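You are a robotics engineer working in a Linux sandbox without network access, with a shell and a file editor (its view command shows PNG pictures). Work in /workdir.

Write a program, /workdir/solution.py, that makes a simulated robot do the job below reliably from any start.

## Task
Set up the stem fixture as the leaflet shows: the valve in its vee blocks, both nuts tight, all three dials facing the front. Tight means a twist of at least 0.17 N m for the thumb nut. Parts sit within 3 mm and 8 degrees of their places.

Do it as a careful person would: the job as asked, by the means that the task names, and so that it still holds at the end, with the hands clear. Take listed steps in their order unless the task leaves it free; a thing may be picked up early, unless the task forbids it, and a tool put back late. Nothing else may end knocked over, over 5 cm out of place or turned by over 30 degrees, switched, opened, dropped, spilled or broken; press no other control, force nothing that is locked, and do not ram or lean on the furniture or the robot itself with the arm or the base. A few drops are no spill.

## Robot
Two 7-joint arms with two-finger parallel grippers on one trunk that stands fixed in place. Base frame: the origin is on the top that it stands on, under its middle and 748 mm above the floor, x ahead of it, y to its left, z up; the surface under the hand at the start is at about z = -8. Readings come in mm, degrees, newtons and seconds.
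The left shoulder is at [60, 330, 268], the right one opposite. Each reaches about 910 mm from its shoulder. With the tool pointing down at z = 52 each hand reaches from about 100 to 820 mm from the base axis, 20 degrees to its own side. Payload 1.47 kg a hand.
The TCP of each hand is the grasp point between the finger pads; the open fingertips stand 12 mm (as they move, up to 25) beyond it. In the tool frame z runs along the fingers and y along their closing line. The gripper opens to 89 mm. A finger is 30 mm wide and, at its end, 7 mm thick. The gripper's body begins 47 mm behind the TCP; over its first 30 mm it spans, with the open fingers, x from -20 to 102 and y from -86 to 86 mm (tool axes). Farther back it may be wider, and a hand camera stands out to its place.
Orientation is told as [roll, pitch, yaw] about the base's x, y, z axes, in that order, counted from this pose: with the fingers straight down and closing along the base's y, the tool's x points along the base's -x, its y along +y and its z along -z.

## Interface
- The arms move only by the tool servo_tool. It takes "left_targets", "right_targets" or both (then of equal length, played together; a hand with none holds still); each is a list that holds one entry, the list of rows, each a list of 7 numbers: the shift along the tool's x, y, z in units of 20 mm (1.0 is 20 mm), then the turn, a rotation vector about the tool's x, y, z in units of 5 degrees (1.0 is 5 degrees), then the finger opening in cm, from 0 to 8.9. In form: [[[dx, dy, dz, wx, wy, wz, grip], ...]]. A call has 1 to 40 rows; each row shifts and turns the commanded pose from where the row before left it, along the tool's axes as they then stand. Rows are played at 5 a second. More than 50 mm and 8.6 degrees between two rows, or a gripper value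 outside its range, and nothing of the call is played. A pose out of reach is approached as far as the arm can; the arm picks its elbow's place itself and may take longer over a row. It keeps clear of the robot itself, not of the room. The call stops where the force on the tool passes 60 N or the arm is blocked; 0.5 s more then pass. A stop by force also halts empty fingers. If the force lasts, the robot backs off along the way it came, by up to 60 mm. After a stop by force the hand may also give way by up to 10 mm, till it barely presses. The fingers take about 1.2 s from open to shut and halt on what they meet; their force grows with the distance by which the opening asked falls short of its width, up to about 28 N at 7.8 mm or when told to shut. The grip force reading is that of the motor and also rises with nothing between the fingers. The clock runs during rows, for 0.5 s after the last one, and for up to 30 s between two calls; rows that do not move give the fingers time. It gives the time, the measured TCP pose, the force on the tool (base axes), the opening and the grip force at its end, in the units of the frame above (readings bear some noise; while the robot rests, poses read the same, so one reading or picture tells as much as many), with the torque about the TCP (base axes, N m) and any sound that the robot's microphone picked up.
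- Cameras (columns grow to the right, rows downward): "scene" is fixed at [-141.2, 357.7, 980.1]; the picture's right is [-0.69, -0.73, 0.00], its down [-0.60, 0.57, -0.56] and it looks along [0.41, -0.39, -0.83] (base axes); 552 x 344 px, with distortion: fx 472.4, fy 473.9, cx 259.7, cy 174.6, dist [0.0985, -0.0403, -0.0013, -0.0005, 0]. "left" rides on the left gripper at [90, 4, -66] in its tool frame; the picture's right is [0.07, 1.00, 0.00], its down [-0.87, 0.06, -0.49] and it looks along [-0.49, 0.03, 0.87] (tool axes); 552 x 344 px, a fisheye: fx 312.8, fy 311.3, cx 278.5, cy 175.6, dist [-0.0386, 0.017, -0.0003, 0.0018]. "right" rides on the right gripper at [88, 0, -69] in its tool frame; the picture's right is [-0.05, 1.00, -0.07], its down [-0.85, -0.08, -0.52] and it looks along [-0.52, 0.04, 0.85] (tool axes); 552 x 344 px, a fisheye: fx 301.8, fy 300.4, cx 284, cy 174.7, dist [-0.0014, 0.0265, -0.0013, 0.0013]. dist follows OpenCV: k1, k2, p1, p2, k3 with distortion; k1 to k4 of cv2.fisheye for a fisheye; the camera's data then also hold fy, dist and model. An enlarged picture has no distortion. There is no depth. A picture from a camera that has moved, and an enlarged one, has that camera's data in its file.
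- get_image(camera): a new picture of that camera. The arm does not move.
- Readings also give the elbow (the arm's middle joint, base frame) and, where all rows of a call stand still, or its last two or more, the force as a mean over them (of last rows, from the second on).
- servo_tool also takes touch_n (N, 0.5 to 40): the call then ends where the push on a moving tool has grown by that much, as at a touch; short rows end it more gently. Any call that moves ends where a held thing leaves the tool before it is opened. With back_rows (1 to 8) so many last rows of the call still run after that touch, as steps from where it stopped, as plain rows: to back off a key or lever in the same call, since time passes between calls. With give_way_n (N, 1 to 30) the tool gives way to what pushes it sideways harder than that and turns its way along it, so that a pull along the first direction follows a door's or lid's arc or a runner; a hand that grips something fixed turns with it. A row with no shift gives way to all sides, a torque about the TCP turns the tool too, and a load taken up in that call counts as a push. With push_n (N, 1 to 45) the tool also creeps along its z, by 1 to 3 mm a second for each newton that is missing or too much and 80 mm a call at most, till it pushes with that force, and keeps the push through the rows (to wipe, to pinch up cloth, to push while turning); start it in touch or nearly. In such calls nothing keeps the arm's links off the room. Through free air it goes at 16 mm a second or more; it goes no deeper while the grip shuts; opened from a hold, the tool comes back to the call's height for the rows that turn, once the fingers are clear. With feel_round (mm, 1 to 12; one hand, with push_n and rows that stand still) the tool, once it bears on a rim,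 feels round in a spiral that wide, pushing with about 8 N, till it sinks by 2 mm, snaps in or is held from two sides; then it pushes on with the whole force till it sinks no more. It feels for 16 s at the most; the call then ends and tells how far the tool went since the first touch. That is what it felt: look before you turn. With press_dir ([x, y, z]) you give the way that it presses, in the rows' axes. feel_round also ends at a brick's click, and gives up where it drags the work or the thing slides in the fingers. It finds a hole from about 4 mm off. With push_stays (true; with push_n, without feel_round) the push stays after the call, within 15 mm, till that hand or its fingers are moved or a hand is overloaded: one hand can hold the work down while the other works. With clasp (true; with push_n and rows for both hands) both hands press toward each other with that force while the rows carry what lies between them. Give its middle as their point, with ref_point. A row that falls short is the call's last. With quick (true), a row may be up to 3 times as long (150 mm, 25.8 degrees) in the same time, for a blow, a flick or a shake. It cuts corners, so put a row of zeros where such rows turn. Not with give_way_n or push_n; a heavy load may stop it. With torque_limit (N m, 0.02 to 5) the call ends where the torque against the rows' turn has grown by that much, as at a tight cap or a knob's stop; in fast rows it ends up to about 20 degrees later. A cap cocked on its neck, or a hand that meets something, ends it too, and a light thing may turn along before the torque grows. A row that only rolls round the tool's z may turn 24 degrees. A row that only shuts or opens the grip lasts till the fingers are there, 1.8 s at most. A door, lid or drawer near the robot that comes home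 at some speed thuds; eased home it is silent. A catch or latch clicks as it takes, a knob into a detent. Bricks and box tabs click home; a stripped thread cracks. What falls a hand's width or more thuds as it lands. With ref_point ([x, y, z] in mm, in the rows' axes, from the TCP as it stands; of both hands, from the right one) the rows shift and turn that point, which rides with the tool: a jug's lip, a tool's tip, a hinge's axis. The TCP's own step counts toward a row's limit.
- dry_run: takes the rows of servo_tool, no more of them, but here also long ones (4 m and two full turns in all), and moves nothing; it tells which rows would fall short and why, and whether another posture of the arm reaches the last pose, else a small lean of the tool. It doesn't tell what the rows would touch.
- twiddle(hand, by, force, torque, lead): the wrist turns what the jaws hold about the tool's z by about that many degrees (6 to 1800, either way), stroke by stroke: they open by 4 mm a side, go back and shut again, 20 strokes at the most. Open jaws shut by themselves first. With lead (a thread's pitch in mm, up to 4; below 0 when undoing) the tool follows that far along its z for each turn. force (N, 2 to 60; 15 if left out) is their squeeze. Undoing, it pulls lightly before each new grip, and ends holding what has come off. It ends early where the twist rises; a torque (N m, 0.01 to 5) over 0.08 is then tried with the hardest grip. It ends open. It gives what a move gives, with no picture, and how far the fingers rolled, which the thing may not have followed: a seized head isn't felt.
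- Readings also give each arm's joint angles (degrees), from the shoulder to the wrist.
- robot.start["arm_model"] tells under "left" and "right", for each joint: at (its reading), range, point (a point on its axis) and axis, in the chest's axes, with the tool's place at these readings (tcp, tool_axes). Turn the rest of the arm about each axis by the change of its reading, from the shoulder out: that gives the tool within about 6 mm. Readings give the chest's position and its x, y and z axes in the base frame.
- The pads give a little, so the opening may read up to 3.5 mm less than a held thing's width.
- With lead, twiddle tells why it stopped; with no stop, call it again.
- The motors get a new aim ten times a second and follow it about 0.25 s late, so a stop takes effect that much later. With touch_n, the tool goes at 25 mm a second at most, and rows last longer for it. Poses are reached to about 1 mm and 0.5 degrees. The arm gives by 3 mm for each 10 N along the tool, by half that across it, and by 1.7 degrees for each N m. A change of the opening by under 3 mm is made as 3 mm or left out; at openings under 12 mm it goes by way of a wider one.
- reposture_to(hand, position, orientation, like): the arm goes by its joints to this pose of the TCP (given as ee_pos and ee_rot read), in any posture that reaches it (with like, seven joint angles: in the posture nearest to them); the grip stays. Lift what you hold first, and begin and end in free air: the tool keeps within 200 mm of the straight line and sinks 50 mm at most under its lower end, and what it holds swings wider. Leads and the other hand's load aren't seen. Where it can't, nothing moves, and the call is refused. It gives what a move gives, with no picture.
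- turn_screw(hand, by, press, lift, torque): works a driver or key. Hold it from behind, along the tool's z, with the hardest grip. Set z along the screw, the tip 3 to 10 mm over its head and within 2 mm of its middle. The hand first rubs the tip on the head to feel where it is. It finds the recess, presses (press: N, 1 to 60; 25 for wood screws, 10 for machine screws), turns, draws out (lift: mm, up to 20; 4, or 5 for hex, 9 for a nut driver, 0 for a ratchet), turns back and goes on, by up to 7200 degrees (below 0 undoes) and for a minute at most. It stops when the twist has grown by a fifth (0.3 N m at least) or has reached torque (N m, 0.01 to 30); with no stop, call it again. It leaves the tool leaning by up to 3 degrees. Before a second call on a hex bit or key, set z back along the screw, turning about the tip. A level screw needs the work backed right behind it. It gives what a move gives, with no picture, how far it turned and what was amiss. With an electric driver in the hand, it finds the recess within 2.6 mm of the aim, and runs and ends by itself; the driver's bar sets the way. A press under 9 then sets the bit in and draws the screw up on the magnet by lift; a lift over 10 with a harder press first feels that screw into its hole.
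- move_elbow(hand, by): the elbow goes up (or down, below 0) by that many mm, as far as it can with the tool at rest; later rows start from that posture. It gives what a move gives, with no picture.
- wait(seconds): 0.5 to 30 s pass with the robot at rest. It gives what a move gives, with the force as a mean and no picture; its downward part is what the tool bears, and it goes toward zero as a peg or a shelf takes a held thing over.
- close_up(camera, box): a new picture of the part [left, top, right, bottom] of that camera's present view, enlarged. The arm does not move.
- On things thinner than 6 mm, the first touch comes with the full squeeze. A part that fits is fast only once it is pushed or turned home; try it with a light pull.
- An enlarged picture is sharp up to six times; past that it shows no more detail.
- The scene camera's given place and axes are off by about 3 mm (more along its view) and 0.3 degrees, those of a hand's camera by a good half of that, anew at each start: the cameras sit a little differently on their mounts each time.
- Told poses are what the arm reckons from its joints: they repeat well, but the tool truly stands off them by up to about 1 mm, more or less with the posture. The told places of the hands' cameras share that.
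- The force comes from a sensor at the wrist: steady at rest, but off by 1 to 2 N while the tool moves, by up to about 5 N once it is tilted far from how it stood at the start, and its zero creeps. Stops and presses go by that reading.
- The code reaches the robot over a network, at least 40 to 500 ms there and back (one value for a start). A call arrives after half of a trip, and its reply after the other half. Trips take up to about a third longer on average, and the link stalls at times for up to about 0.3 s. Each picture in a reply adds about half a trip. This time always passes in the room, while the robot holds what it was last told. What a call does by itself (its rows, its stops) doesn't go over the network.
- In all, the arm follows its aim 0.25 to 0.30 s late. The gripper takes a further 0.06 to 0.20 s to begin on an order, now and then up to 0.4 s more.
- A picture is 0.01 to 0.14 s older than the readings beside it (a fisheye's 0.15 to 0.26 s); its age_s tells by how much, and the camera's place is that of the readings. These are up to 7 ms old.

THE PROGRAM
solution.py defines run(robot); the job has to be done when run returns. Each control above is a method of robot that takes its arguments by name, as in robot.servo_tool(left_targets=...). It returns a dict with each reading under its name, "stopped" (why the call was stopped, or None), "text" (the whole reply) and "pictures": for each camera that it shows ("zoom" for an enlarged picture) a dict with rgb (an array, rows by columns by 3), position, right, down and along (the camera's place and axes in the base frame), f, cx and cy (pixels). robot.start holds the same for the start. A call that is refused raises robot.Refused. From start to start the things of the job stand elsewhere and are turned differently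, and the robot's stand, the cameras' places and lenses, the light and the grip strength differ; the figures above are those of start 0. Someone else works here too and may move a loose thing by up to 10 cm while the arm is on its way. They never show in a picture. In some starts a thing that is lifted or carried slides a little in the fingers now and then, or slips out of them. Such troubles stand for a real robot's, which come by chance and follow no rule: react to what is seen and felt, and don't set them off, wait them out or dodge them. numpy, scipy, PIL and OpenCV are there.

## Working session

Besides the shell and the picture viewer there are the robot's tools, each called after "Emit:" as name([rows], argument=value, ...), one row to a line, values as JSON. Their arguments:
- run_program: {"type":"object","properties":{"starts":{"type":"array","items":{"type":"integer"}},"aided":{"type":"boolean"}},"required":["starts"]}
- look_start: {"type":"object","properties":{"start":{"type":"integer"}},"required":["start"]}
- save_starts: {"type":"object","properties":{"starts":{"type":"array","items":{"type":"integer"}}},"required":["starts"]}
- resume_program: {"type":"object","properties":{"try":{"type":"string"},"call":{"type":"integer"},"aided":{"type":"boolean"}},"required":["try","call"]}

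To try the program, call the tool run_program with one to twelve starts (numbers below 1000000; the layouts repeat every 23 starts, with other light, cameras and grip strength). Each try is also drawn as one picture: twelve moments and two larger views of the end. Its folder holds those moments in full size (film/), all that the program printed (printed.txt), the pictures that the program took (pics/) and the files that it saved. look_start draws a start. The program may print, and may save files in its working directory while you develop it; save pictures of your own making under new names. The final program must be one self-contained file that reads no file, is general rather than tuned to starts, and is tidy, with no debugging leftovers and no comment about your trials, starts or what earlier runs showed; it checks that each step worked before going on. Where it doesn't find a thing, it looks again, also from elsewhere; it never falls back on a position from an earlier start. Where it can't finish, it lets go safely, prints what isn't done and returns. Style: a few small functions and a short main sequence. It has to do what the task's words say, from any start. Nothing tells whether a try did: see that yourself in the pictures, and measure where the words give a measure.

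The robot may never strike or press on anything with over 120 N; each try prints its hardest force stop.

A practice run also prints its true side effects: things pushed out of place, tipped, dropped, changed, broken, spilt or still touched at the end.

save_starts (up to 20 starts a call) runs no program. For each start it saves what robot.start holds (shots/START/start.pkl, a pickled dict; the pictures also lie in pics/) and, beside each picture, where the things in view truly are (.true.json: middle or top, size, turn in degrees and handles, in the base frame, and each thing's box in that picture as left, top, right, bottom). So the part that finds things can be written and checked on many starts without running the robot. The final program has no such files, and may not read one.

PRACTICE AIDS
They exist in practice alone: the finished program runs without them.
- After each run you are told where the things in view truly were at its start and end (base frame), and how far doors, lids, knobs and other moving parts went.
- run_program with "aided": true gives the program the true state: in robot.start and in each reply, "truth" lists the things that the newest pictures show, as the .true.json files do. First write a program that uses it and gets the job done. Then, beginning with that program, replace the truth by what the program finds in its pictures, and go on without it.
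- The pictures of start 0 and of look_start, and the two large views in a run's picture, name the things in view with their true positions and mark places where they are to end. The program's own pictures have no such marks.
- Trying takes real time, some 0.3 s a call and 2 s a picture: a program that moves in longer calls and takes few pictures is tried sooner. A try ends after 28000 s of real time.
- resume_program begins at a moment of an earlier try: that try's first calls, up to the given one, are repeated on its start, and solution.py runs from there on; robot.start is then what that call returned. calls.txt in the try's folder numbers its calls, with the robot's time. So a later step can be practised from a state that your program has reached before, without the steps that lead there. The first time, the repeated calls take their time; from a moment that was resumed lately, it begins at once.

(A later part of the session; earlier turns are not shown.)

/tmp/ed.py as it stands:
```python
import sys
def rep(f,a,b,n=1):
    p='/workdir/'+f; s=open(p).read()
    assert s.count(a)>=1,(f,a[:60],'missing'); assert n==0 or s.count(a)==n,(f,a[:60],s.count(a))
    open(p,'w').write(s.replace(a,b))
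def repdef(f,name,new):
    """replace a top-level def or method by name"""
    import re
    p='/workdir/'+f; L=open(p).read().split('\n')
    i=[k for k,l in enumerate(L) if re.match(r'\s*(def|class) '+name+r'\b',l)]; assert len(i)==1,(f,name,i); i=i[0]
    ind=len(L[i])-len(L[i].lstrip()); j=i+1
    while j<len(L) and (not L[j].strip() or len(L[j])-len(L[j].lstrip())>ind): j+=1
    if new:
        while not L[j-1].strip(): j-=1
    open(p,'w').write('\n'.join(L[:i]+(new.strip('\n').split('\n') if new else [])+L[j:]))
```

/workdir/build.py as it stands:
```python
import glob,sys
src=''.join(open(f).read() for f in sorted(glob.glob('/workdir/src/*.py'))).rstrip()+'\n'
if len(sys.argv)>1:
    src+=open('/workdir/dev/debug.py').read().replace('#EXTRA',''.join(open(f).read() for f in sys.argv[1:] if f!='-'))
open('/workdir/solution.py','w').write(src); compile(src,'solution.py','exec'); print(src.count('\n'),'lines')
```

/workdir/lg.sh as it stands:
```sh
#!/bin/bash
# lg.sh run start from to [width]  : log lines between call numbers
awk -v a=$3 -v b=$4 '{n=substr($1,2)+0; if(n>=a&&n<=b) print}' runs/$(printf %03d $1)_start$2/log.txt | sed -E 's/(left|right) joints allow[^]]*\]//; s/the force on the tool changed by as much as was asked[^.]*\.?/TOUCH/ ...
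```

```bash
cd /workdir && cat src/i_carry.py src/j_job.py
```

```text
# ---------------------------------------------------------------- taking and carrying

def above(pose, relief, skin, clearance, least):
    """The pose raised by at least `least`, and so far that the skin clears everything."""
    return shift(0, 0, max(least, clearance - relief.headroom(np.array([pose]), skin)[1, 0])) @ pose


def withdrawn(pose, height):
    """A tool pose raised in such a way that open fingers slide off what is between them."""
    way = Z - pose[:3, 1] * pose[2, 1]
    return shift(*way / way[2] * height) @ pose


def among(bench, view, subject):
    """The view with everything near its subject as what may hide that."""
    view.screens = [thing for thing in bench.things if thing is not subject and thing.name != 'wall'
                    and norm(thing.middle - subject.middle) < thing.shape.radius + subject.shape.radius + 50]
    return view


def portrait(bench, hand, part):
    return among(bench, bench.picture(hand, part.middle, part.shape.radius + 25), part)


def confirm(bench, part, views):
    """Brings a part's pose up to date, also if it lies another way up, or forgets the part if it is gone."""
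    score, pose = best_of(track(part.shape, start, views, freedom(part.name, start), 10, part.name == 'valve')
                          for start in look_alikes(part.name, part.pose))
    found = [(score + .06 + .05 * (freedom(part.name, pose) == ON_LEVEL), score, pose)]
    for view, handy in product(views[-2:], (True, False)) if part.name in SMALL and score < SURE else ():
        _, guess = find_small(part.name, part.shape, level_at(bench, part.middle), view.without(view.screens, 1), handy)
        if guess is not None:
            score, pose = refine(part.shape, guess, views, freedom(part.name, guess))
            found.append((score + .05 * (freedom(part.name, pose) == ON_LEVEL), score, pose))
    _, score, pose = best_of(found)
    if score < .35:
        bench.forget(part)
        bench.false_finds.append(part)
        raise Mishap(f'the {part.name} is not where it was')
    part.pose = pose
    if part.name in PLAIN_TOPS and freedom(part.name, pose) == ON_LEVEL:
        part.pose = way_up(part.shape, pose, views[-1], np.multiply(PLAIN_TOPS[part.name], bench.scale))
    if part.name == 'dial' and abs(pose[2, 1]) > .97:
        flat = laid(part.shape, swing(pose[:3, 1], pose[2, 1] * Z) @ pose, level_at(bench, part.middle))
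        _, part.pose = best_of([(.7 * score, pose), track(part.shape, flat, views, ON_LEVEL, 10)])


def examine(bench, part):
    """Close looks from two sides at a part that does not stand on a face; gives the pictures."""
    if freedom(part.name, part.pose) != FREE:
        return []
    across = .35 * unit(np.cross(Z, part.pose[:3, 2] + .2 * part.pose[:3, 0]))
    views = [portrait(bench, bench.aim(part.middle, 220, unit(Z + side)), part) for side in (across, -across)]
    confirm(bench, part, views)
    return views


def hover_over(bench, plan):
    hand, relief = plan.hand, bench.relief()
    bench.make_room(hand)
    if not bench.travel(hand, above(plan.pick, relief, hand.skin(plan.width, WIDE_OPEN), 20, 50), relief):
        raise Mishap(f'the {plan.part.name} is out of reach')


def last_look(bench, plan, views):
    """Corrects a plan by where the part now lies."""
    part, before = plan.part, plan.part.pose
    confirm(bench, part, [*views, portrait(bench, plan.hand, part)])
    part.pose = min(part.pose @ symmetries(part.name), key=lambda pose: norm(pose - before))
    if distance(before, part.pose) > 8 or norm(rotation_vector(inv(before) @ part.pose)) > 20:
        raise Mishap(f'the {part.name} has moved')
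    if part.name in ROUND:
        part.pose = moved_to(swing(before[:3, 2], part.pose[:3, 2]) @ before, part.pose[:3, 3])
    plan.pick = part.pose @ inv(before) @ plan.pick


def holds(plan):
    return -3.5 < plan.hand.width - plan.width < 2.8


def grasp(plan):
    """Lowers the fingers round a part and shuts them."""
    hand, pick = plan.hand, plan.pick
    hand.grip(plan.width + PLAY)
    hand.follow([withdrawn(pick, hand.pose[2, 3] - pick[2, 3] - 5)])
    if hand.move(pick, 4, touch_n=4) or distance(hand.pose, pick) < 2.5:
        hand.grip(0)
        if holds(plan):
            return
    hand.snags.append(pick)
    let_go(plan)
    raise Mishap(f'the fingers did not get hold of the {plan.part.name}')


def let_go(plan):
    hand = plan.hand
    hand.grip(plan.width + PLAY)
    clear = withdrawn(hand.aim, 55)
    if not hand.move(clear, 12):
        hand.mind_elbow()
        hand.move(clear, 12)
    hand.grip(WIDE_OPEN)


def in_hand(bench, plan, view, held):
    """How the part now sits in the fingers, as its pose in the tool's frame, and whether that could be seen.

    One picture tells depth poorly, so little of a shift along the line of sight is believed.
    """
    hand, part = plan.hand, plan.part
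    part.pose = before = hand.pose @ held
    score, pose = refine(part.shape, before, [among(bench, view, part)], (1.5, .6, 1.5, 1, .5, 1), hand.pose, True)
    found = [(score - .02 * distance(pose, before), score, pose)]
    for pitch, x, z in product((0, -14, 14), (0, -4, 4), (0, 5)):
        if best_of(found)[0] < GOOD:
            slid = shift(x, 0, z + 12) @ turn(pitch * Y) @ shift(0, 0, -12)
            score, pose = refine(part.shape, hand.pose @ slid @ held, [view], (3, .6, 3, 1, 6, 1), hand.pose, True)
            change = .02 * min(distance(pose, before), 6) + .02 * min(angle(pose[:3, 2], before[:3, 2]), 5)
            found.append((score - change, score, pose))
    _, score, pose = best_of(found)
    if score < .25:
        return held, False
    pinch = apply(hand.pose, 12 * Z)
    sight, moved = pinch - view.eye, apply(pose @ inv(before), pinch) - pinch
    level_sight = sight * [1, 1, .4]
    part.pose = shift(*-.8 * sight * (moved @ level_sight) / (sight @ level_sight)) @ pose
    return inv(hand.pose) @ part.pose, True


def drift_of(bench, base, view):
    """The small move that takes a fixed thing from where it is thought to be to where the view shows it."""
    step = adjust(base.shape, lambda x, _: base.pose @ nudge(x), (1, 1, .3, .01, .01, .4), [among(bench, view, base)],
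                  (7, 5, 3, 2))
    return base.pose @ nudge(step) @ inv(base.pose)


def lower(hand, place):
    """Lowers what the hand holds till it bears."""
    hand.move(moved_to(place, np.r_[place[:2, 3], hand.aim[2, 3]]), 8)
    hand.move(shift(0, 0, -4) @ place, 2.5, touch_n=3.5)


def work_home(plan, held, place):
    """Eases a part that has caught down to its place, by twisting and feeling round; tells whether it got there."""
    hand, name = plan.hand, plan.part.name
    twists = np.array([1, 2, 3, 2, 1, 0, -1, -2, -3, -2, -1, 0] * 2) * (2.5 if name == 'dial' else 6)
    for twisting in (False,) if name in ('vee block', 'valve', 'bridge') else (True, True, False, True):
        if holds(plan) and hand.pose[2, 3] > place[2, 3] + 1.5 and norm((hand.pose - place)[:2, 3]) < 4.5:
            axis, down = shift(*(hand.aim @ held)[:3, 3]), (-hand.pose[2, :3]).tolist()
            if twisting:
                hand.play([axis @ turn(twist * Z) @ inv(axis) @ hand.aim for twist in twists], push_n=7, press_dir=down)
            else:
                hand.play([hand.aim] * 3, push_n=10, feel_round=3, press_dir=down)
    return -2.5 < hand.pose[2, 3] - place[2, 3] < 3 and norm((hand.pose - place)[:2, 3]) < 4.5


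def deliver(bench, plan, goal, held, base):
    """Carries a held part over its goal, looks at both, and lowers it."""
    hand, part, relief = plan.hand, plan.part, bench.relief(plan.part)
    load = apply(held, part.shape.skin)
    hover = above(goal @ inv(held), relief, np.vstack([load, hand.skin(plan.width, plan.width)]), 16, 20)
    hand.follow(between(hand.aim, shift(0, 0, 20) @ hand.aim, 8))
    if not bench.travel(hand, hover, relief, [load]):
        raise Mishap('the place is out of reach')
    for _ in range(3):
        middle = apply(hand.pose @ held, part.shape.middle)
        view = bench.picture(hand, (2 * middle + goal[:3, 3]) / 3, max(70, part.shape.radius + 20))
        if not holds(plan):
            raise Mishap(f'the {part.name} has slipped out')
        held, seen = in_hand(bench, plan, view, held)
        if base and not seen:
            raise Mishap(f'the {part.name} cannot be made out in the fingers')
        place = (drift_of(bench, base, view) if base else SAME) @ goal @ inv(held)
        lower(hand, place)
        if not base or work_home(plan, held, place) or not holds(plan):
            return
        hand.rise(hover[2, 3] - hand.pose[2, 3], 10)
    raise Mishap(f'the {part.name} does not go home')


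def carry(bench, plan, views, base=None):
    """Takes a part to the plan's goal and lets it go there; else puts it back or notes its loss."""
    hand, part, goal = plan.hand, plan.part, plan.goal
    hover_over(bench, plan)
    last_look(bench, plan, views)
    grasp(plan)
    held = inv(hand.pose) @ part.pose
    try:
        deliver(bench, plan, goal, held, base)
    except Mishap:
        hand.grip(0)
        if hand.width > 2 or norm((hand.pose @ held - goal)[:2, 3]) > 15:
            put_back(bench, plan, held)
            bench.forget(part)
            raise
    let_go(plan)
    part.pose = goal


def shove(bench, plan):
    """Pushes or drags a part along with shut fingers; it then has to be found anew."""
    hand = plan.hand
    hover_over(bench, plan)
    hand.grip(0)
    if hand.move(plan.pick, 3, touch_n=3.5):
        hand.move(plan.place, 4, touch_n=10)
    elif distance(hand.pose, plan.pick) < 7:
        hand.move(plan.place @ inv(plan.pick) @ hand.aim, 3, push_n=4, press_dir=(-hand.pose[2, :3]).tolist())
    hand.rise(60)
    plan.part.pose = plan.goal
    bench.forget(plan.part)


def put_back(bench, plan, held):
    """Sets a part that is still held down where it was taken or, failing that, on what is under it."""
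    hand = plan.hand
    if hand.width > 2:
        hand.snags.append(plan.place)
        with suppress(Mishap):
            bench.travel(hand, shift(0, 0, 40) @ plan.pick, bench.relief(plan.part), [apply(held, plan.part.shape.skin)])
    if hand.width > 2:
        hand.rise(plan.pick[2, 3] - hand.pose[2, 3] - 2, 3, touch_n=3)
        let_go(plan)
    plan.part.pose = hand.pose @ held


# ---------------------------------------------------------------- the job

# The leaflet's steps: a part, and where its middle belongs along the plate and over the table.
STEPS = ([('vee block', x, PLATE_TOP + 15.8) for x in VEE_PINS] + [('end stop', x, PLATE_TOP + 18.65) for x in STOP_PINS]
         + [('valve', np.mean(STOP_PINS), PLATE_TOP + 27.4)] + [('pillar', x, PLATE_TOP + 24.85) for x in STUDS]
         + [('bridge', 0, BRIDGE_TOP - 5.7)] + [('nut', x, BRIDGE_TOP + 7.15) for x in STUDS]
         + [('bush', x, BRIDGE_TOP - 1.7) for x in GAUGE_HOLES] + [('dial', x, BRIDGE_TOP + 30.6) for x in GAUGE_HOLES])
RECHECKS = STEPS[-3:-1]  # the dials that a later one may have brushed
THREAD, PITCH, TIGHTENING = 7.2, 1.15, .25  # a nut's way along the thread, its way in one turn, its twist in N m
ATTEMPTS = 20


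def seat_of(bench, name, x, z):
    return bench.plate.pose @ shift(x * bench.scale, 0, z * bench.scale) @ turn(-90 * Y * (name == 'valve'))


def lay_aside(bench, part):
    """Lays a part, or else a neighbour that hems it in, on a clear spot; failing that, shoves it."""
    for other in sorted(bench.loose(), key=lambda thing: norm(thing.middle - part.middle))[:3]:
        if norm(other.middle - part.middle) < other.shape.radius + 70:
            views = examine(bench, other)
            plan = rehearsed(bench, plan_aside, other)
            if plan.hand:
                carry(bench, plan, views)
                return confirm(bench, other, [portrait(bench, plan.hand, other)])
    plan = rehearsed(bench, plan_shove, part)
    if plan.hand:
        return shove(bench, plan)
    bench.forget(part)
    raise Mishap(f'the {part.name} cannot be gripped')


def lies_on_plate(bench, part):
    corners = apply(inv(bench.plate.pose) @ part.pose, part.shape.corners)
    return (abs(corners[:, :2]) < bench.plate.shape.corners.max(0)[:2] - 3).all(1).any()


def will_be_hemmed_in(bench, part):
    """Whether the finished fixture would keep the fingers from a part."""
    later = copy(bench)
    later.things = [thing for thing in bench.things if thing.fixed]
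    later.things += [Thing(step[0], shape_of(step[0], bench.scale), seat_of(bench, *step)) for step in STEPS]
    return norm(part.middle - bench.plate.middle) < 230 and not plan_aside(later, part).hand


def check_seat(bench, part, least_views=1):
    """Makes sure, if need be from more sides, that a part sits at its place, and sees which way a dial faces."""
    views, goal, dial = [], part.pose, part.name == 'dial'
    hand = min(bench.hands, key=lambda h: distance(h.pose, goal))
    for side, leeway in ((0, .15), (-.8, .22), (.8, .3)):
        if side or distance(hand.pose, goal) > 130:
            hand = bench.aim(part.middle, 230, unit(Z + side * bench.plate.pose[:3, 1]))
        views.append(portrait(bench, hand, part))
        score, pose = best_of(refine(part.shape, start, views, (1, 1, 3, 3, 3, 8), known=True)
                              for start in goal @ spins(12 if dial else 1))
        in_place = norm((pose - goal)[:3, 3] * [.7, .7, 1]) < 2.5 + dial and angle(pose[:3, 2], goal[:3, 2]) < 6
        part.fixed = in_place and score > max(.35, USUAL_MATCH[part.name] - leeway)
        if part.fixed and len(views) >= least_views:
            part.pose = goal @ turn(bearing((inv(goal) @ pose)[:, 0]) * Z * dial)
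            return
    score, part.pose = best_of(refine(part.shape, shift(0, 0, height) @ goal @ flip, views, FREE, known=True)
                               for height, flip in [(0, UPSIDE_DOWN), *product(range(0, 60, 4), [SAME])])
    if score < .35:
        bench.forget(part)
    raise Mishap(f'the {part.name} does not sit at its place')


def take_again(bench, part, degrees=0):
    """Grips a part on the fixture so that it can be turned about its own axis."""
    plan = rehearsed(bench, plan_turn, part, degrees)
    if not plan.hand:
        raise Mishap(f'the {part.name} cannot be gripped')
    hover_over(bench, plan)
    grasp(plan)
    return plan


def screw_down(bench, nut, seat):
    """Turns a nut till it has withstood the tightening twist twice; tells whether it has, down on the bridge."""
    plan, stalls = take_again(bench, nut), 0
    hand = plan.hand
    for _ in range(8):
        lead = PITCH if hand.pose[2, 3] - plan.pick[2, 3] > seat[2, 3] - nut.pose[2, 3] + 1 else .05
        hand.read(hand.robot.twiddle(hand=hand.side, by=1080, lead=lead, torque=TIGHTENING))
        stalls = stalls + 1 if 'rose to the torque' in hand.reply['text'] else 0
        if stalls == 2:
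            break
    let_go(plan)
    nut.pose = seat
    check_seat(bench, nut)
    return stalls == 2


def face_front(bench, dial, seat):
    """Tells whether a dial in its bush is seen to face the front, and else turns it that way."""
    check_seat(bench, dial, 2)
    off = np.clip(bearing((inv(dial.pose) @ seat)[:, 0]), -120, 120)
    if abs(off) > 3:
        plan = take_again(bench, dial, off)
        plan.hand.move(plan.place)
        let_go(plan)
        dial.pose = plan.goal
    return abs(off) <= 3


def better_laid_aside(bench, part, goals, costs):
    """Whether a part gets to a goal more easily if it is set down and taken anew on the way."""
    direct = plan_move(bench, part, goals, costs).cost
    aside = plan_aside(bench, part) if direct > 5 else Plan()
    return aside.hand and aside.cost + plan_move(bench, Thing(part.name, part.shape, aside.goal), goals, costs).cost < direct - 1


def bring(bench, name, seat):
    """One move toward having a part of that name at its seat; gives the part once it is there."""
    find_again(bench, name)
    strays = [part for part in bench.loose()
              if lies_on_plate(bench, part) or (name == 'bridge' and will_be_hemmed_in(bench, part))]
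    if strays and [part.name for part in strays] != [name]:
        return lay_aside(bench, max(strays, key=lambda part: part.middle[2]))
    if not bench.loose(name):
        raise Mishap(f'no {name} is to be found')
    goals = seat @ (spins(24) if name == 'dial' else symmetries(name))
    costs = (name == 'dial') * 2 * np.sqrt(angle(goals[:, :3, 0], seat[:3, 0]) / 180)
    part = min(strays or bench.loose(name), key=lambda p: plan_move(bench, p, goals, costs).cost)
    if better_laid_aside(bench, part, goals, costs):
        return lay_aside(bench, part)
    views = examine(bench, part)
    plan = rehearsed(bench, plan_move, part, goals, costs)
    if not plan.hand:
        return lay_aside(bench, part)
    carry(bench, plan, views, bench.named('bridge')[0] if name in ('bush', 'dial') else bench.plate)
    check_seat(bench, part)
    return part


def set_dial(bench, seat):
    """One move toward having a dial in a bush and facing the front; tells whether it does."""
    for dial in bench.named('dial'):
        if dial.fixed and distance(dial.pose, seat) < 5:
            return face_front(bench, dial, seat)
    bring(bench, 'dial', seat)
    return False


def persist(step, *arguments):
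    """Repeats a step till it gives a result, also after mishaps."""
    trouble = 'it does not come right'
    for _ in range(ATTEMPTS):
        try:
            if result := step(*arguments):
                return result
        except Mishap as mishap:
            trouble = str(mishap)
    raise Mishap(trouble)


def fit(bench, name, x, z):
    """Does one of the leaflet's steps."""
    seat = seat_of(bench, name, x, z)
    if name == 'dial':
        persist(set_dial, bench, seat)
    elif name == 'nut':
        persist(screw_down, bench, persist(bring, bench, name, seat @ shift(0, 0, THREAD)), seat)
    else:
        persist(bring, bench, name, seat)


def survey(bench):
    views = find_plate(bench)
    find_leaflet(bench, views)
    measure_plate(bench)
    find_tray(bench, views)
    search(bench, COUNTS, bench.plate.middle)
    settle_heights(bench)


def run(robot):
    bench, to_do = Bench(robot), STEPS + RECHECKS
    try:
        survey(bench)
        while to_do:
            fit(bench, *to_do[0])
            to_do.pop(0)
    except Mishap as mishap:
        print(f'Not done: {", ".join(name for name, _, _ in to_do)} ({mishap}).')
    for hand in bench.hands:
        with suppress(Mishap):
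            bench.park(hand)
```

```bash
cd /workdir && python3 build.py && cat dev/debug.py dev/x_trace.py && ls runs/024_start26 | head -40 && ./lg.sh 24 26 724 790 200 | head -90
```

```text
1864 lines


# ================= DEBUG HARNESS (not part of the final program)
import pickle as _pk, time as _time, traceback as _tb, os as _os, resource as _rs
np.set_printoptions(precision=1, suppress=True, linewidth=220)
_LOG = open('log.txt', 'w'); _VIEWS = open('views.pkl', 'wb'); _S = dict(n=0, call=0, t=0, truth={}, bench=None, last=None)
def log(*a): print(f"[{_S['call']} t{_S['t']:.0f} c{_time.process_time():.0f}]", *a, file=_LOG, flush=True)
def P(T):
    if T is None: return None
    return '(%.1f %.1f %.1f|x%.0f z%.0f/%.0f)' % (*T[:3, 3], bearing(T[:3, 0]), angle(T[:3, 2], Z), bearing(T[:3, 2]))
class _Spy:
    def __init__(s, r): s._r = r; s.start = r.start; s.Refused = r.Refused
    def __getattr__(s, k):
        f = getattr(s._r, k)
        def g(**kw):
            _S['call'] += 1
            if _S['t'] - s.start['t'] > _LIM['time'] or _os.path.exists('/workdir/STOP'): raise _Cut('time')
            try: r = f(**kw)
            except s.Refused as e:
                log('  REFUSED', k, e); raise
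            _S['t'] = r.get('t', _S['t']); _S['last'] = r
            if k in ('servo_tool', 'twiddle', 'reposture_to', 'move_elbow'):
                side = kw.get('hand') or ('left' if 'left_targets' in kw else 'right')
                o = {a: np.round(b, 2).tolist() for a, b in kw.items() if 'targets' not in a and a != 'hand'}
                n = len(kw[side + '_targets'][0]) if k == 'servo_tool' else k
                extra = [l for l in r['text'].split('\n') if l.strip() and not l.startswith(('t:', 'left_', 'right_', 'chest', 'truth', 'left joints', 'right joints', 'stops so far'))]
                log('  .', side[0], n, o or '', np.array(r[side + '_ee_pos']), np.round(r[side + '_ee_rot']).astype(int), 'F', np.array(r[side + '_wrist_force']),
                    'w', r[side + '_grip_width'], 'J', np.round(r[side + '_joint angles']).astype(int), ' '.join(extra)[:420])
            if k == 'dry_run' and 'every row is in reach' not in r['text']: log('  dry', r['text'][:330].replace('\n', ' '))
            return r
        return g
_pic = Hand.picture
def _picture(self, point, radius):
    v = _pic(self, point, radius); b = _S['bench']; v.n = _S['n']
    _pk.dump(dict(n=v.n, call=_S['call'], side=self.side, pose=v.pose, focal=v.focal, centre=v.centre, colour=self.table_colour, mask=cv2.imencode('.png', np.uint8(v.image[..., 3]))[1],
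                  tool=self.pose, width=self.width, mount=self.mount, mount_error=self.mount_error, point=point, radius=radius, truth=_S['last'].get('truth'), floor=b.floor, scale=b.scale,
                  caller='/'.join(f.name for f in _tb.extract_stack()[-5:-1]), things=[(t.name, t.pose, t.fixed) for t in b.things]), _VIEWS); _VIEWS.flush()
    log('  pic', v.n, self.side, np.array(point), round(radius), 'f', round(v.focal)); _S['n'] += 1
    return v
Hand.picture = _picture
_init = Bench.__init__
def _binit(self, robot): _S['bench'] = self; _init(self, robot)
Bench.__init__ = _binit
_minit = Mishap.__init__
_LIM = dict(mishaps=9, time=3000)
class _Cut(Exception): pass
def _mi(self, *a):
    log('MISHAP', *a); _minit(self, *a); _LIM['mishaps'] -= 1
    if _LIM['mishaps'] < 0: raise _Cut('too many mishaps')
Mishap.__init__ = _mi
def _show(x):
    if isinstance(x, np.ndarray): return P(x) if x.shape == (4, 4) else str(x) if x.size < 9 else f'<{x.shape}>'
    if isinstance(x, Thing): return x.name + P(x.pose)
    if isinstance(x, Hand): return x.side
    if isinstance(x, View): return f"v{getattr(x, 'n', '')}"
    if isinstance(x, (Bench, Shape, Relief)): return ''
    if isinstance(x, (list, tuple)): return '[' + ' '.join(_show(y) for y in x[:6]) + ']'
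    if isinstance(x, (float, np.floating)): return '%.2f' % x
    if hasattr(x, '__dataclass_fields__'): return _show(list(vars(x).values()))
    return str(x)[:60]
def trace(*names):
    def wrap(f):
        def g(*a, **k):
            t = _time.process_time(); r = f(*a, **k)
            log(f.__name__, _show(a), '->', _show(r), 'cpu %.1f' % (_time.process_time() - t)); return r
        return g
    for n in names:
        if n in globals(): globals()[n] = wrap(globals()[n])
#EXTRA
_fit, _survey = fit, survey
def fit(bench, name, x, z):
    k = [s[:2] for s in _STEPS].index((name, x))
    _pk.dump(dict(k=k, start=_S['start'], floor=bench.floor, scale=bench.scale, things=[(t.name, t.pose, t.fixed, t.shape.radius / shape_of(t.name, 1.).radius) for t in bench.things[3:]],
                  hands=[{a: getattr(h, a) for a in ('mount', 'mount_error', 'table_colour', 'snags', 'opening')} for h in bench.hands]), open(f"ck{_S['call']}.pkl", 'wb'))
    log('STEP', k, name, x); _fit(bench, name, x, z)
_STEPS = list(STEPS)
def survey(bench):
    ck = _S.get('ck')
    if not ck: return _survey(bench)
    bench.floor, bench.scale = ck['floor'], ck['scale']
    bench.things += [Thing(n, shape_of(n, round(s, 3)), T, f) for n, T, f, s in ck['things']]
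    for h, d in zip(bench.hands, ck['hands']): vars(h).update({k: v for k, v in d.items() if k != 'parked'})
    class _F: start = _pk.load(open('/workdir/shots/0/start.pkl', 'rb'))
    for h in bench.hands: h.body = Hand(_F, h.side).body
    bench.share_room()
_run = run
def run(robot):
    t = _time.time(); robot = _Spy(robot)
    if robot.start['t'] > 5:
        ck = _S['ck'] = _pk.load(open(open('/workdir/resume.txt').read().strip(), 'rb')); del STEPS[:ck['k']]
        robot.start = {**robot.start, **ck['start']}
    _S['start'] = {k: robot.start[k] for k in ('arm_model', 'chest position')}
    _S['start']['pictures'] = {k: dict(v, rgb=np.zeros((344, 552, 0))) for k, v in robot.start['pictures'].items()}
    try: _run(robot)
    except _Cut as e: print('CUT', e)
    except Exception:
        log(_tb.format_exc()); print(_tb.format_exc()[-700:])
trace('plan_shove','face_front','plan_move','confirm','track','in_hand','work_home','touch_plate','measure_plate','note_small','paper_edge','free_spot','check_seat')
_fs=find_small
def find_small(name, shape, point, view, handy):
    r=_fs(name, shape, point, view, handy)
    if r[0]>.3: log('    small',name,handy,_show(r))
    return r
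_df=drift_of
def drift_of(bench, base, view):
    r=_df(bench, base, view); log('drift',(r@base.pose-base.pose)[:3,3],'%.2f'%rotation_vector(r)[2]); return r
_rf=refine
def refine(*a,**k):
    r=_rf(*a,**k); c=[f.name for f in _tb.extract_stack()[-4:-1]]
    if 'in_hand' in c or 'check_seat' in c: log('    refine','in_hand' if 'in_hand' in c else 'seat','%.2f'%r[0],'shift',(r[1]-a[1])[:3,3],'turn',rotation_vector(r[1]@inv(a[1])))
    return r
_pl=Hand.play
def _play(self, poses, **o):
    r=_pl(self, poses, **o)
    if r and not o and len(poses)>1: log('    err',(self.pose-poses[-1])[:3,3])
    return r
Hand.play=_play
calls.txt
ck205.pkl
ck227.pkl
ck249.pkl
ck271.pkl
ck293.pkl
ck325.pkl
ck349.pkl
ck374.pkl
ck396.pkl
ck434.pkl
ck475.pkl
ck498.pkl
ck520.pkl
ck543.pkl
ck578.pkl
ck724.pkl
film
film.png
log.txt
pics
printed.txt
solution.py
views.pkl
[724] pic 125 right [313.6 73.4 91.8] 68 f 878
[724] refine seat 0.64 shift [-0.1 0.6 0.7] turn [-0.3 -0.3 -0.1]
[724] refine seat 0.12 shift [0.4 0.5 0.9] turn [-0.5 0.6 -2.9]
[724] refine seat 0.13 shift [-0.2 0.7 0.3] turn [-0.2 0.6 -5.9]
[724] refine seat 0.12 shift [0. -0. 0.9] turn [-0.6 -0.5 2.5]
[724] refine seat 0.14 shift [-0.2 0.4 1.5] turn [-1. -0.2 3.1]
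[724] refine seat 0.23 shift [0.6 0.3 0.2] turn [-0.2 0.2 11.9]
[724] refine seat 0.48 shift [-0.4 0.6 0.6] turn [-0.1 0.1 -0.3]
[724] refine seat 0.18 shift [0.5 0.5 0.8] turn [-0.5 0.5 -8.2]
[724] refine seat 0.13 shift [-0.2 0.9 1.7] turn [-0.2 -0.2 -3.6]
[724] refine seat 0.11 shift [0. 0.1 0.9] turn [-0.4 -0.5 1.3]
[724] refine seat 0.13 shift [-0.2 0.2 0.6] turn [-0.8 -0.1 1.3]
[724] refine seat 0.24 shift [-0.1 -0.1 0.7] turn [-0.6 -0.2 15. ]
[724] check_seat [dial(313.7 73.4 109.2|x-92 z0/101) 2] -> None cpu 2.0
[724] face_front [dial(313.7 73.4 109.2|x-92 z0/101) (313.7 73.4 109.2|x-92 z0/101)] -> True cpu 2.0
[724] STEP 15 dial 43.0
[724] plan_move [dial(144.2 -304.6 17.8|x101 z73/-69) <(24, 4, 4)> <(24,)>] -> [53.55 dial(144.2 -304.6 17.8|x101 z73/-69) right 17.76 (153.7 -328.2 29.4|x104 z114/112) (310.8 -16.0 136.9|x-92 z173/88
[724] plan_move [dial(144.2 -304.6 17.8|x101 z73/-69) <(24, 4, 4)> <(24,)>] -> [53.55 dial(144.2 -304.6 17.8|x101 z73/-69) right 17.76 (153.7 -328.2 29.4|x104 z114/112) (310.8 -16.0 136.9|x-92 z173/88
[724] free_spot [dial(144.2 -304.6 17.8|x101 z73/-69)] -> [160. 60. -1.3]
[724] plan_move [dial(144.2 -304.6 17.8|x101 z73/-69) <(48, 4, 4)> [0.00 0.00 0.00 0.00 0.00 0.00]] -> [58.65 dial(144.2 -304.6 17.8|x101 z73/-69) right 17.76 (153.9 -327.3 38.1|x107 z129/113) (181.1 
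[724] plan_move [dial(168.4 74.5 17.5|x-120 z75/60) <(24, 4, 4)> <(24,)>] -> [3.81 dial(168.4 74.5 17.5|x-120 z75/60) right 17.76 (169.5 76.4 34.4|x60 z172/-120) (310.4 -28.1 115.7|x88 z113/88)]
[725] . r 16 [452.9 -55.2 330.5] [0 0 -145] F [-0.6 -0.1 0.2] w 88.1 
[725] err [0.7 -0.1 -0.4]
[726] . r reposture_to {'position': [452.9, -55.2, 330.5], 'orientation': [-0.2, -0.1, -144.9], 'like': [35.0, 0.0, 0.0, 100.0, 0.0, 80.0, 0.0]} [452.6 -54.9 330.7] [0 0 -145] F [-0.9 0.1 0.2] w 88.1 
[728] . r 16 [202.1 -306.6 138.1] [-27 -3 -104] F [-0.9 -0.1 0.4] w 88.1 
[728] err [-1.1 1.2 -1.6]
[730] pic 126 right [138.2 -289.1 12.8] 68 f 839
[732] . r 18 [182.2 -232.5 138.5] [-24 12 -6] F [-0.7 0. 0.2] w 88.1 
[732] err [1.1 0.4 0.5]
[734] pic 127 right [138.2 -289.1 12.8] 68 f 840
[734] track [(144.2 -304.6 17.8|x101 z73/-69) [v126 v127] [8 8 8 10 10 10] 10 False] -> [0.40 (144.4 -304.6 17.9|x88 z75/-69)]
[734] small dial True [0.37 (144.7 -304.6 17.8|x-88 z74/-68)]
[734] small dial True [0.44 (144.6 -304.6 17.6|x101 z73/-69)]
[734] small dial False [0.44 (144.5 -304.6 17.6|x101 z73/-69)]
[734] confirm [dial(144.2 -304.9 17.4|x-87 z74/-68) [v126 v127]] -> None cpu 3.2
[734] plan_move [dial(144.2 -304.9 17.4|x-87 z74/-68) <(24, 4, 4)> <(24,)>] -> [42.43 dial(144.2 -304.9 17.4|x-87 z74/-68) right 17.76 (155.9 -331.8 33.6|x105 z136/116) (311.2 -5.1 141.9|x88 z150/-92)
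[735] dry right hand would fall short: row 9, 10, 11, 12, 13, 14, 15 (row 9: the arm would meet the robot's body; short by 9.0 mm and 7.0 degrees; no clear posture reaches the last pose from here)
[735] plan_move [dial(144.2 -304.9 17.4|x-87 z74/-68) <(24, 4, 4)> <(24,)>] -> [45.23 dial(144.2 -304.9 17.4|x-87 z74/-68) right 17.76 (155.9 -331.8 33.6|x105 z136/116) (311.2 -5.1 141.9|x88 z150/-92)
[736] dry right hand would fall short: row 9, 10, 11, 12, 13, 14, 15 (row 9: the arm would meet the robot's body; short by 9.0 mm and 7.0 degrees; no clear posture reaches the last pose from here)
[736] plan_move [dial(144.2 -304.9 17.4|x-87 z74/-68) <(24, 4, 4)> <(24,)>] -> [48.03 dial(144.2 -304.9 17.4|x-87 z74/-68) right 17.76 (155.9 -331.8 33.6|x105 z136/116) (311.2 -5.1 141.9|x88 z150/-92)
[737] dry right hand would fall short: row 9, 10, 11, 12, 13, 14, 15 (row 9: the arm would meet the robot's body; short by 9.0 mm and 7.0 degrees; no clear posture reaches the last pose from here)
[737] plan_move [dial(144.2 -304.9 17.4|x-87 z74/-68) <(24, 4, 4)> <(24,)>] -> [50.83 dial(144.2 -304.9 17.4|x-87 z74/-68) right 17.76 (155.9 -331.8 33.6|x105 z136/116) (311.2 -5.1 141.9|x88 z150/-92)
[738] dry right hand would fall short: row 9, 10, 11, 12, 13, 14, 15 (row 9: the arm would meet the robot's body; short by 9.0 mm and 7.0 degrees; no clear posture reaches the last pose from here)
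[738] plan_move [dial(144.2 -304.9 17.4|x-87 z74/-68) <(24, 4, 4)> <(24,)>] -> [53.63 dial(144.2 -304.9 17.4|x-87 z74/-68) right 17.76 (155.9 -331.8 33.6|x105 z136/116) (311.2 -5.1 141.9|x88 z150/-92)
[739] dry right hand would fall short: row 9, 10, 11, 12, 13, 14, 15 (row 9: the arm would meet the robot's body; short by 9.0 mm and 7.0 degrees; no clear posture reaches the last pose from here)
[739] plan_move [dial(144.2 -304.9 17.4|x-87 z74/-68) <(24, 4, 4)> <(24,)>] -> [54.48 dial(144.2 -304.9 17.4|x-87 z74/-68) right 17.76 (154.2 -328.5 28.7|x98 z114/113) (311.0 -8.7 136.9|x88 z172/-92)]
[740] dry right hand would fall short: row 9, 10, 11, 12, 13, 14, 15 (row 9: the arm would meet the robot's body; short by 8.0 mm and 7.0 degrees; no clear posture reaches the last pose from here)
[740] plan_move [dial(144.2 -304.9 17.4|x-87 z74/-68) <(24, 4, 4)> <(24,)>] -> [56.91 dial(144.2 -304.9 17.4|x-87 z74/-68) right 17.76 (155.9 -331.8 33.6|x105 z136/116) (311.2 -5.1 141.9|x88 z150/-92)
[741] dry right hand would fall short: row 9, 10, 11, 12, 13, 14, 15 (row 9: the arm would meet the robot's body; short by 9.0 mm and 7.0 degrees; no clear posture reaches the last pose from here)
[741] plan_move [dial(144.2 -304.9 17.4|x-87 z74/-68) <(24, 4, 4)> <(24,)>] -> [57.75 dial(144.2 -304.9 17.4|x-87 z74/-68) right 17.76 (154.2 -328.5 28.7|x98 z114/113) (311.0 -8.7 136.9|x88 z172/-92)]
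[742] dry right hand would fall short: row 9, 10, 11, 12, 13, 14, 15 (row 9: the arm would meet the robot's body; short by 8.0 mm and 7.0 degrees; no clear posture reaches the last pose from here)
[742] plan_move [dial(144.2 -304.9 17.4|x-87 z74/-68) <(24, 4, 4)> <(24,)>] -> [60.18 dial(144.2 -304.9 17.4|x-87 z74/-68) right 17.76 (155.9 -331.8 33.6|x105 z136/116) (311.2 -5.1 141.9|x88 z150/-92)
[743] dry right hand would fall short: row 9, 10, 11, 12, 13, 14, 15 (row 9: the arm would meet the robot's body; short by 9.0 mm and 7.0 degrees; no clear posture reaches the last pose from here)
[743] plan_move [dial(144.2 -304.9 17.4|x-87 z74/-68) <(24, 4, 4)> <(24,)>] -> [61.03 dial(144.2 -304.9 17.4|x-87 z74/-68) right 17.76 (154.2 -328.5 28.7|x98 z114/113) (311.0 -8.7 136.9|x88 z172/-92)]
[744] dry right hand would fall short: row 9, 10, 11, 12, 13, 14, 15 (row 9: the arm would meet the robot's body; short by 8.0 mm and 7.0 degrees; no clear posture reaches the last pose from here)
[744] plan_move [dial(144.2 -304.9 17.4|x-87 z74/-68) <(24, 4, 4)> <(24,)>] -> [63.46 dial(144.2 -304.9 17.4|x-87 z74/-68) right 17.76 (155.9 -331.8 33.6|x105 z136/116) (311.2 -5.1 141.9|x88 z150/-92)
[745] dry right hand would fall short: row 9, 10, 11, 12, 13, 14, 15 (row 9: the arm would meet the robot's body; short by 9.0 mm and 7.0 degrees; no clear posture reaches the last pose from here)
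[745] plan_move [dial(144.2 -304.9 17.4|x-87 z74/-68) <(24, 4, 4)> <(24,)>] -> [64.30 dial(144.2 -304.9 17.4|x-87 z74/-68) right 17.76 (154.2 -328.5 28.7|x98 z114/113) (311.0 -8.7 136.9|x88 z172/-92)]
[746] dry right hand would fall short: row 9, 10, 11, 12, 13, 14, 15 (row 9: the arm would meet the robot's body; short by 8.0 mm and 7.0 degrees; no clear posture reaches the last pose from here)
[748] . r 12 [210.5 -322.4 132.4] [-21 22 -68] F [-0.3 -0.3 0.3] w 88.1 
[748] err [0.4 0.3 0.1]
[750] pic 128 right [137.9 -289.5 12.5] 68 f 843
[752] . r 12 [180.6 -232.2 137.3] [-24 12 -6] F [-0.5 -0.1 0.3] w 88.1 
[752] err [0. 0.2 -0.1]
[754] pic 129 right [137.9 -289.5 12.5] 68 f 837
[754] track [(144.2 -304.9 17.4|x-87 z74/-68) [v128 v129] [8 8 8 10 10 10] 10 False] -> [0.51 (144.4 -304.6 18.0|x-82 z74/-68)]
[754] small dial True [0.46 (145.2 -304.1 18.0|x-71 z73/-67)]
[754] small dial False [0.44 (144.6 -304.6 17.7|x102 z73/-69)]
[754] confirm [dial(144.4 -304.6 18.0|x-82 z74/-68) [v128 v129]] -> None cpu 3.6
[754] free_spot [dial(144.4 -304.6 18.0|x-82 z74/-68)] -> [160. 60. -1.3]
[754] plan_move [dial(144.4 -304.6 18.0|x-82 z74/-68) <(48, 4, 4)> [0.00 0.00 0.00 0.00 0.00 0.00]] -> [73.10 dial(144.4 -304.6 18.0|x-82 z74/-68) right 17.76 (155.5 -331.8 30.7|x102 z113/112) (160.0 
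[755] dry right hand would fall short: row 9, 10, 11, 12, 13, 14, 15 (row 9: the arm would meet the robot's body; short by 8.0 mm and 7.0 degrees; no clear posture reaches the last pose from here)
[755] free_spot [dial(144.4 -304.6 18.0|x-82 z74/-68)] -> [160. 60. -1.3]
[755] plan_move [dial(144.4 -304.6 18.0|x-82 z74/-68) <(48, 4, 4)> [0.00 0.00 0.00 0.00 0.00 0.00]] -> [75.90 dial(144.4 -304.6 18.0|x-82 z74/-68) right 17.76 (155.5 -331.8 30.7|x102 z113/112) (160.0 
[756] dry right hand would fall short: row 9, 10, 11, 12, 13, 14, 15 (row 9: the arm would meet the robot's body; short by 8.0 mm and 7.0 degrees; no clear posture reaches the last pose from here)
[756] free_spot [dial(144.4 -304.6 18.0|x-82 z74/-68)] -> [160. 60. -1.3]
[756] plan_move [dial(144.4 -304.6 18.0|x-82 z74/-68) <(48, 4, 4)> [0.00 0.00 0.00 0.00 0.00 0.00]] -> [78.70 dial(144.4 -304.6 18.0|x-82 z74/-68) right 17.76 (155.5 -331.8 30.7|x102 z113/112) (160.0 
[757] dry right hand would fall short: row 9, 10, 11, 12, 13, 14, 15 (row 9: the arm would meet the robot's body; short by 8.0 mm and 7.0 degrees; no clear posture reaches the last pose from here)
[757] free_spot [dial(144.4 -304.6 18.0|x-82 z74/-68)] -> [160. 60. -1.3]
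[757] plan_move [dial(144.4 -304.6 18.0|x-82 z74/-68) <(48, 4, 4)> [0.00 0.00 0.00 0.00 0.00 0.00]] -> [81.50 dial(144.4 -304.6 18.0|x-82 z74/-68) right 17.76 (155.5 -331.8 30.7|x102 z113/112) (160.0 
[758] dry right hand would fall short: row 9, 10, 11, 12, 13, 14, 15 (row 9: the arm would meet the robot's body; short by 8.0 mm and 7.0 degrees; no clear posture reaches the last pose from here)
[758] free_spot [dial(144.4 -304.6 18.0|x-82 z74/-68)] -> [160. 60. -1.3]
[758] plan_move [dial(144.4 -304.6 18.0|x-82 z74/-68) <(48, 4, 4)> [0.00 0.00 0.00 0.00 0.00 0.00]] -> [84.30 dial(144.4 -304.6 18.0|x-82 z74/-68) right 17.76 (155.5 -331.8 30.7|x102 z113/112) (160.0 
[759] dry right hand would fall short: row 9, 10, 11, 12, 13, 14, 15 (row 9: the arm would meet the robot's body; short by 8.0 mm and 7.0 degrees; no clear posture reaches the last pose from here)
[759] free_spot [dial(144.4 -304.6 18.0|x-82 z74/-68)] -> [160. 60. -1.3]
[759] plan_move [dial(144.4 -304.6 18.0|x-82 z74/-68) <(48, 4, 4)> [0.00 0.00 0.00 0.00 0.00 0.00]] -> [86.59 dial(144.4 -304.6 18.0|x-82 z74/-68) right 17.76 (154.4 -327.6 37.8|x106 z128/113) (181.0 
[760] dry right hand would fall short: row 9, 10, 11, 12, 13, 14, 15 (row 9: the arm would meet the robot's body; short by 10.0 mm and 9.0 degrees; no clear posture reaches the last pose from here)
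[760] free_spot [dial(144.4 -304.6 18.0|x-82 z74/-68)] -> [160. 60. -1.3]
[760] plan_move [dial(144.4 -304.6 18.0|x-82 z74/-68) <(48, 4, 4)> [0.00 0.00 0.00 0.00 0.00 0.00]] -> [88.26 dial(144.4 -304.6 18.0|x-82 z74/-68) right 17.76 (155.5 -331.8 30.7|x102 z113/112) (160.0 
[761] dry right hand would fall short: row 9, 10, 11, 12, 13, 14, 15 (row 9: the arm would meet the robot's body; short by 8.0 mm and 7.0 degrees; no clear posture reaches the last pose from here)
```

```bash
cd /workdir && J=1 ./lg.sh 24 57 922 940 260 | grep -v 'refine\|plan_move\| err \| pic \|track\|small' | head -40; echo; J=1 ./lg.sh 24 57 1075 1090 260 | grep -v 'refine\|plan_move\| err \| pic \|track\|small' | head -40
```

```text
[922] . r 21 [8.9 -243.4 332.7] [0 20 100] F [0.9 0. 1. ] w 88.5 J [114 -58 -2 140 3 117 -166] 
[926] . r 18 [158.5 -299.5 333.9] [0 20 0] F [1.3 -0.9 0.1] w 88.5 J [71 -72 -27 139 -9 120 -119] 
[927] . r move_elbow {'by': 300} [158.7 -299. 333.7] [0 20 0] F [1.4 -0.3 0.2] w 88.5 J [21 -57 -6 140 1 116 -161] right hand out of reach, approached as far as the arm can: row 1
[931] . r 29 [158.8 -602.9 327. ] [0 0 -170] F [1.1 -0.7 0.7] w 88.5 J [-40 -40 -20 133 -13 86 -65] 
[933] . l 5 [238.9 295.6 534.8] [6 4 62] F [-0.6 0.1 -0.2] w 88.5 J [8 -33 0 91 2 129 -109] 
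[934] . l 5 [180.3 318.4 408.8] [5 16 33] F [-0.6 -0.1 -0.1] w 88.5 J [18 -52 -9 124 1 122 -135] 
[935] . l move_elbow {'by': 300} [180.7 318.4 409.5] [5 16 32] F [-0.5 -0.1 -0.1] w 88.5 J [18 -52 -9 124 1 122 -135] left hand out of reach, approached as far as the arm can: row 1
[936] . l 3 [159.8 322.8 364. ] [1 20 22] F [-0.5 -0.1 0.1] w 88.5 J [18 -58 -11 134 0 120 -145] the left forearm leant on something, up to 44 N hardest press of base, trunk or arm so far: 43 N @3 the arm was blocked (forearm on something outside); the command
[937] . l 2 [180.4 318.3 408.3] [5 16 33] F [-0.8 0. -0.1] w 88.5 J [15 -51 -8 124 1 122 -136] hardest press of base, trunk or arm so far: 43 N
[937] MISHAP @3 the arm was blocked (forearm on something outside); the commanded pose is now the measured one
[938] . l move_elbow {'by': 300} [180.4 318.3 408.3] [5 16 33] F [-0.8 0. -0.2] w 88.5 J [15 -51 -8 124 1 122 -136] left hand out of reach, approached as far as the arm can: row 1 hardest press of base, trunk or arm so far: 43 N
[940] . l 5 [297.2 308.5 393.3] [3 7 54] F [-0.5 -0.1 0. ] w 88.5 J [8 -39 -4 122 2 103 -121] hardest press of base, trunk or arm so far: 43 N

[1078] . r 11 [114.9 -38.5 333.9] [0 20 -20] F [1.4 -1.5 0.1] w 88.5 J [25 -41 25 131 34 96 -116] hardest press of base, trunk or arm so far: 43 N
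[1082] . r 26 [158.9 -602.3 328. ] [0 0 -170] F [1.1 -1.1 0.6] w 88.5 J [-47 -39 -16 133 -10 85 -69] hardest press of base, trunk or arm so far: 43 N
[1083] . l move_elbow {'by': 300} [282.7 270.2 608.2] [0 0 85] F [-0.6 0. -0.1] w 88.5 J [52 -20 -20 64 -9 135 -67] left hand out of reach, approached as far as the arm can: row 1 hardest press of base, trunk or arm so far: 43 N
[1085] . l 5 [248.1 279.7 549.9] [5 2 61] F [-0.5 -0.1 0. ] w 88.5 J [59 -34 -19 85 -10 131 -82] hardest press of base, trunk or arm so far: 43 N
[1086] . l move_elbow {'by': 300} [247.7 279.8 550. ] [5 2 61] F [-0.8 -0.1 -0.1] w 88.5 J [43 -31 -13 86 -6 130 -91] left hand out of reach, approached as far as the arm can: row 1 hardest press of base, trunk or arm so far: 43 N
[1087] . l 5 [221.2 286.3 486.7] [8 7 42] F [-0.9 -0.1 -0.3] w 88.5 J [45 -41 -14 104 -5 126 -106] the left forearm leant on something, up to 34 N hardest press of base, trunk or arm so far: 43 N @5 the arm was blocked (forearm on something outside); the comma
[1088] . l 2 [239. 282.1 529.7] [7 4 55] F [-0.5 0.2 -0.2] w 88.5 J [41 -34 -12 92 -4 128 -97] the left forearm leant on something, up to 8 N hardest press of base, trunk or arm so far: 43 N
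[1088] MISHAP @5 the arm was blocked (forearm on something outside); the commanded pose is now the measured one
[1089] . l move_elbow {'by': 300} [239.6 281.6 529.3] [7 4 55] F [-0.7 0.1 -0.3] w 88.5 J [41 -34 -12 92 -5 128 -97] left hand out of reach, approached as far as the arm can: row 1 hardest press of base, trunk or arm so far: 43 N
```

```bash
cd /workdir && grep -n 'plan_shove' runs/024_start26/log.txt | cut -c1-260 | head -20; cat dev/ed.py; cat press.sh
```

```text
926:[618 t1277 c149] plan_shove [ dial(144.5 -304.5 18.3|x-83 z74/-68)] -> [6.82 dial(144.5 -304.5 18.3|x-83 z74/-68) right 0 (149.3 -286.5 62.7|x-105 z130/-105) (153.0 -226.7 62.7|x-105 z130/-105)] cpu 2.0
929:[619 t1277 c151] plan_shove [ dial(144.5 -304.5 18.3|x-83 z74/-68)] -> [6.95 dial(144.5 -304.5 18.3|x-83 z74/-68) right 0 (163.1 -304.5 62.7|x180 z130/180) (166.8 -244.6 62.7|x180 z130/180)] cpu 2.1
1228:[766 t1563 c230] plan_shove [ dial(144.4 -304.6 18.0|x-82 z74/-68)] -> [6.95 dial(144.4 -304.6 18.0|x-82 z74/-68) right 0 (163.0 -304.6 62.3|x180 z130/180) (166.7 -244.7 62.3|x180 z130/180)] cpu 2.4
1328:[819 t1669 c300] plan_shove [ dial(144.2 -304.7 17.8|x98 z74/-69)] -> [6.95 dial(144.2 -304.7 17.8|x98 z74/-69) right 0 (162.8 -304.7 61.3|x180 z130/180) (166.5 -244.8 61.3|x180 z130/180)] cpu 2.6
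1430:[872 t1776 c368] plan_shove [ dial(144.4 -304.6 17.8|x-82 z73/-68)] -> [6.95 dial(144.4 -304.6 17.8|x-82 z73/-68) right 0 (163.0 -304.6 62.1|x180 z130/180) (166.7 -244.7 62.1|x180 z130/180)] cpu 3.2
1537:[925 t1886 c440] plan_shove [ dial(144.4 -304.2 18.3|x-81 z74/-69)] -> [6.95 dial(144.4 -304.2 18.3|x-81 z74/-69) right 0 (163.0 -304.2 62.6|x180 z130/180) (166.7 -244.3 62.6|x180 z130/180)] cpu 3.0
1643:[978 t1996 c509] plan_shove [ dial(144.4 -304.3 18.0|x-81 z74/-69)] -> [6.96 dial(144.4 -304.3 18.0|x-81 z74/-69) right 0 (163.0 -304.3 62.3|x180 z130/180) (166.8 -244.5 62.3|x180 z130/180)] cpu 2.8
1746:[1031 t2103 c581] plan_shove [ dial(144.5 -304.3 18.0|x-81 z73/-69)] -> [6.96 dial(144.5 -304.3 18.0|x-81 z73/-69) right 0 (163.1 -304.3 62.4|x180 z130/180) (166.8 -244.5 62.4|x180 z130/180)] cpu 3.3
1849:[1084 t2214 c655] plan_shove [ dial(144.5 -304.5 17.8|x-81 z73/-69)] -> [6.96 dial(144.5 -304.5 17.8|x-81 z73/-69) right 0 (163.1 -304.5 62.1|x180 z130/180) (166.8 -244.6 62.1|x180 z130/180)] cpu 3.3
1956:[1137 t2334 c745] plan_shove [ dial(144.3 -304.4 17.8|x-82 z74/-68)] -> [6.96 dial(144.3 -304.4 17.8|x-82 z74/-68) right 0 (162.9 -304.4 62.1|x180 z130/180) (166.7 -244.5 62.1|x180 z130/180)] cpu 4.2
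2059:[1190 t2458 c830] plan_shove [ dial(144.4 -305.0 16.6|x-80 z73/-69)] -> [6.97 dial(144.4 -305.0 16.6|x-80 z73/-69) right 0 (162.9 -305.0 60.9|x180 z130/180) (166.7 -245.1 60.9|x180 z130/180)] cpu 4.0
2166:[1243 t2583 c919] plan_shove [ dial(144.5 -304.2 18.0|x-81 z74/-69)] -> [6.96 dial(144.5 -304.2 18.0|x-81 z74/-69) right 0 (163.1 -304.2 62.4|x180 z130/180) (166.8 -244.3 62.4|x180 z130/180)] cpu 3.8
2269:[1296 t2708 c1003] plan_shove [ dial(144.5 -304.3 17.9|x-81 z74/-68)] -> [6.96 dial(144.5 -304.3 17.9|x-81 z74/-68) right 0 (163.1 -304.3 62.2|x180 z130/180) (166.8 -244.4 62.2|x180 z130/180)] cpu 3.9
2372:[1349 t2830 c1086] plan_shove [ dial(144.4 -304.3 18.2|x-81 z74/-68)] -> [6.97 dial(144.4 -304.3 18.2|x-81 z74/-68) right 0 (163.0 -304.3 62.5|x180 z130/180) (166.7 -244.4 62.5|x180 z130/180)] cpu 4.0
2475:[1402 t2953 c1175] plan_shove [ dial(144.3 -304.2 18.1|x-82 z74/-69)] -> [6.97 dial(144.3 -304.2 18.1|x-82 z74/-69) right 0 (162.9 -304.2 62.4|x180 z130/180) (166.6 -244.4 62.4|x180 z130/180)] cpu 3.6
import sys
def rep(f,a,b,n=1):
    p='/workdir/'+(f if '.' in f else 'src/'+f+'.py'); s=open(p).read()
    assert s.count(a)>=1,(f,a[:60],'missing'); assert n==0 or s.count(a)==n,(f,a[:60],s.count(a))
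    open(p,'w').write(s.replace(a,b))
def repdef(f,name,new):
    """replace a top-level def or method by name"""
    import re
    p='/workdir/'+(f if '.' in f else 'src/'+f+'.py'); L=open(p).read().split('\n')
    i=[k for k,l in enumerate(L) if re.match(r'\s*(def|class) '+name+r'\b',l)]; assert len(i)==1,(f,name,i); i=i[0]
    ind=len(L[i])-len(L[i].lstrip()); j=i+1
    while j<len(L) and (not L[j].strip() or len(L[j])-len(L[j].lstrip())>ind): j+=1
    if new:
        while not L[j-1].strip(): j-=1
    open(p,'w').write('\n'.join(L[:i]+(new.strip('\n').split('\n') if new else [])+L[j:]))
for f in runs/$(printf %03d $1)_start*/log.txt; do x=$(grep -o "^\[[0-9]* \|hardest press of base, trunk or arm so far: [0-9]* N\|leant on[^N]*N" $f | awk '/^\[/{c=$1} /hardest/{if($0!=p){print c, $(NF-1)}; p=$0} /leant/{print c, $0}'); [ -n "$x" ] && echo $f $x; done; true
```

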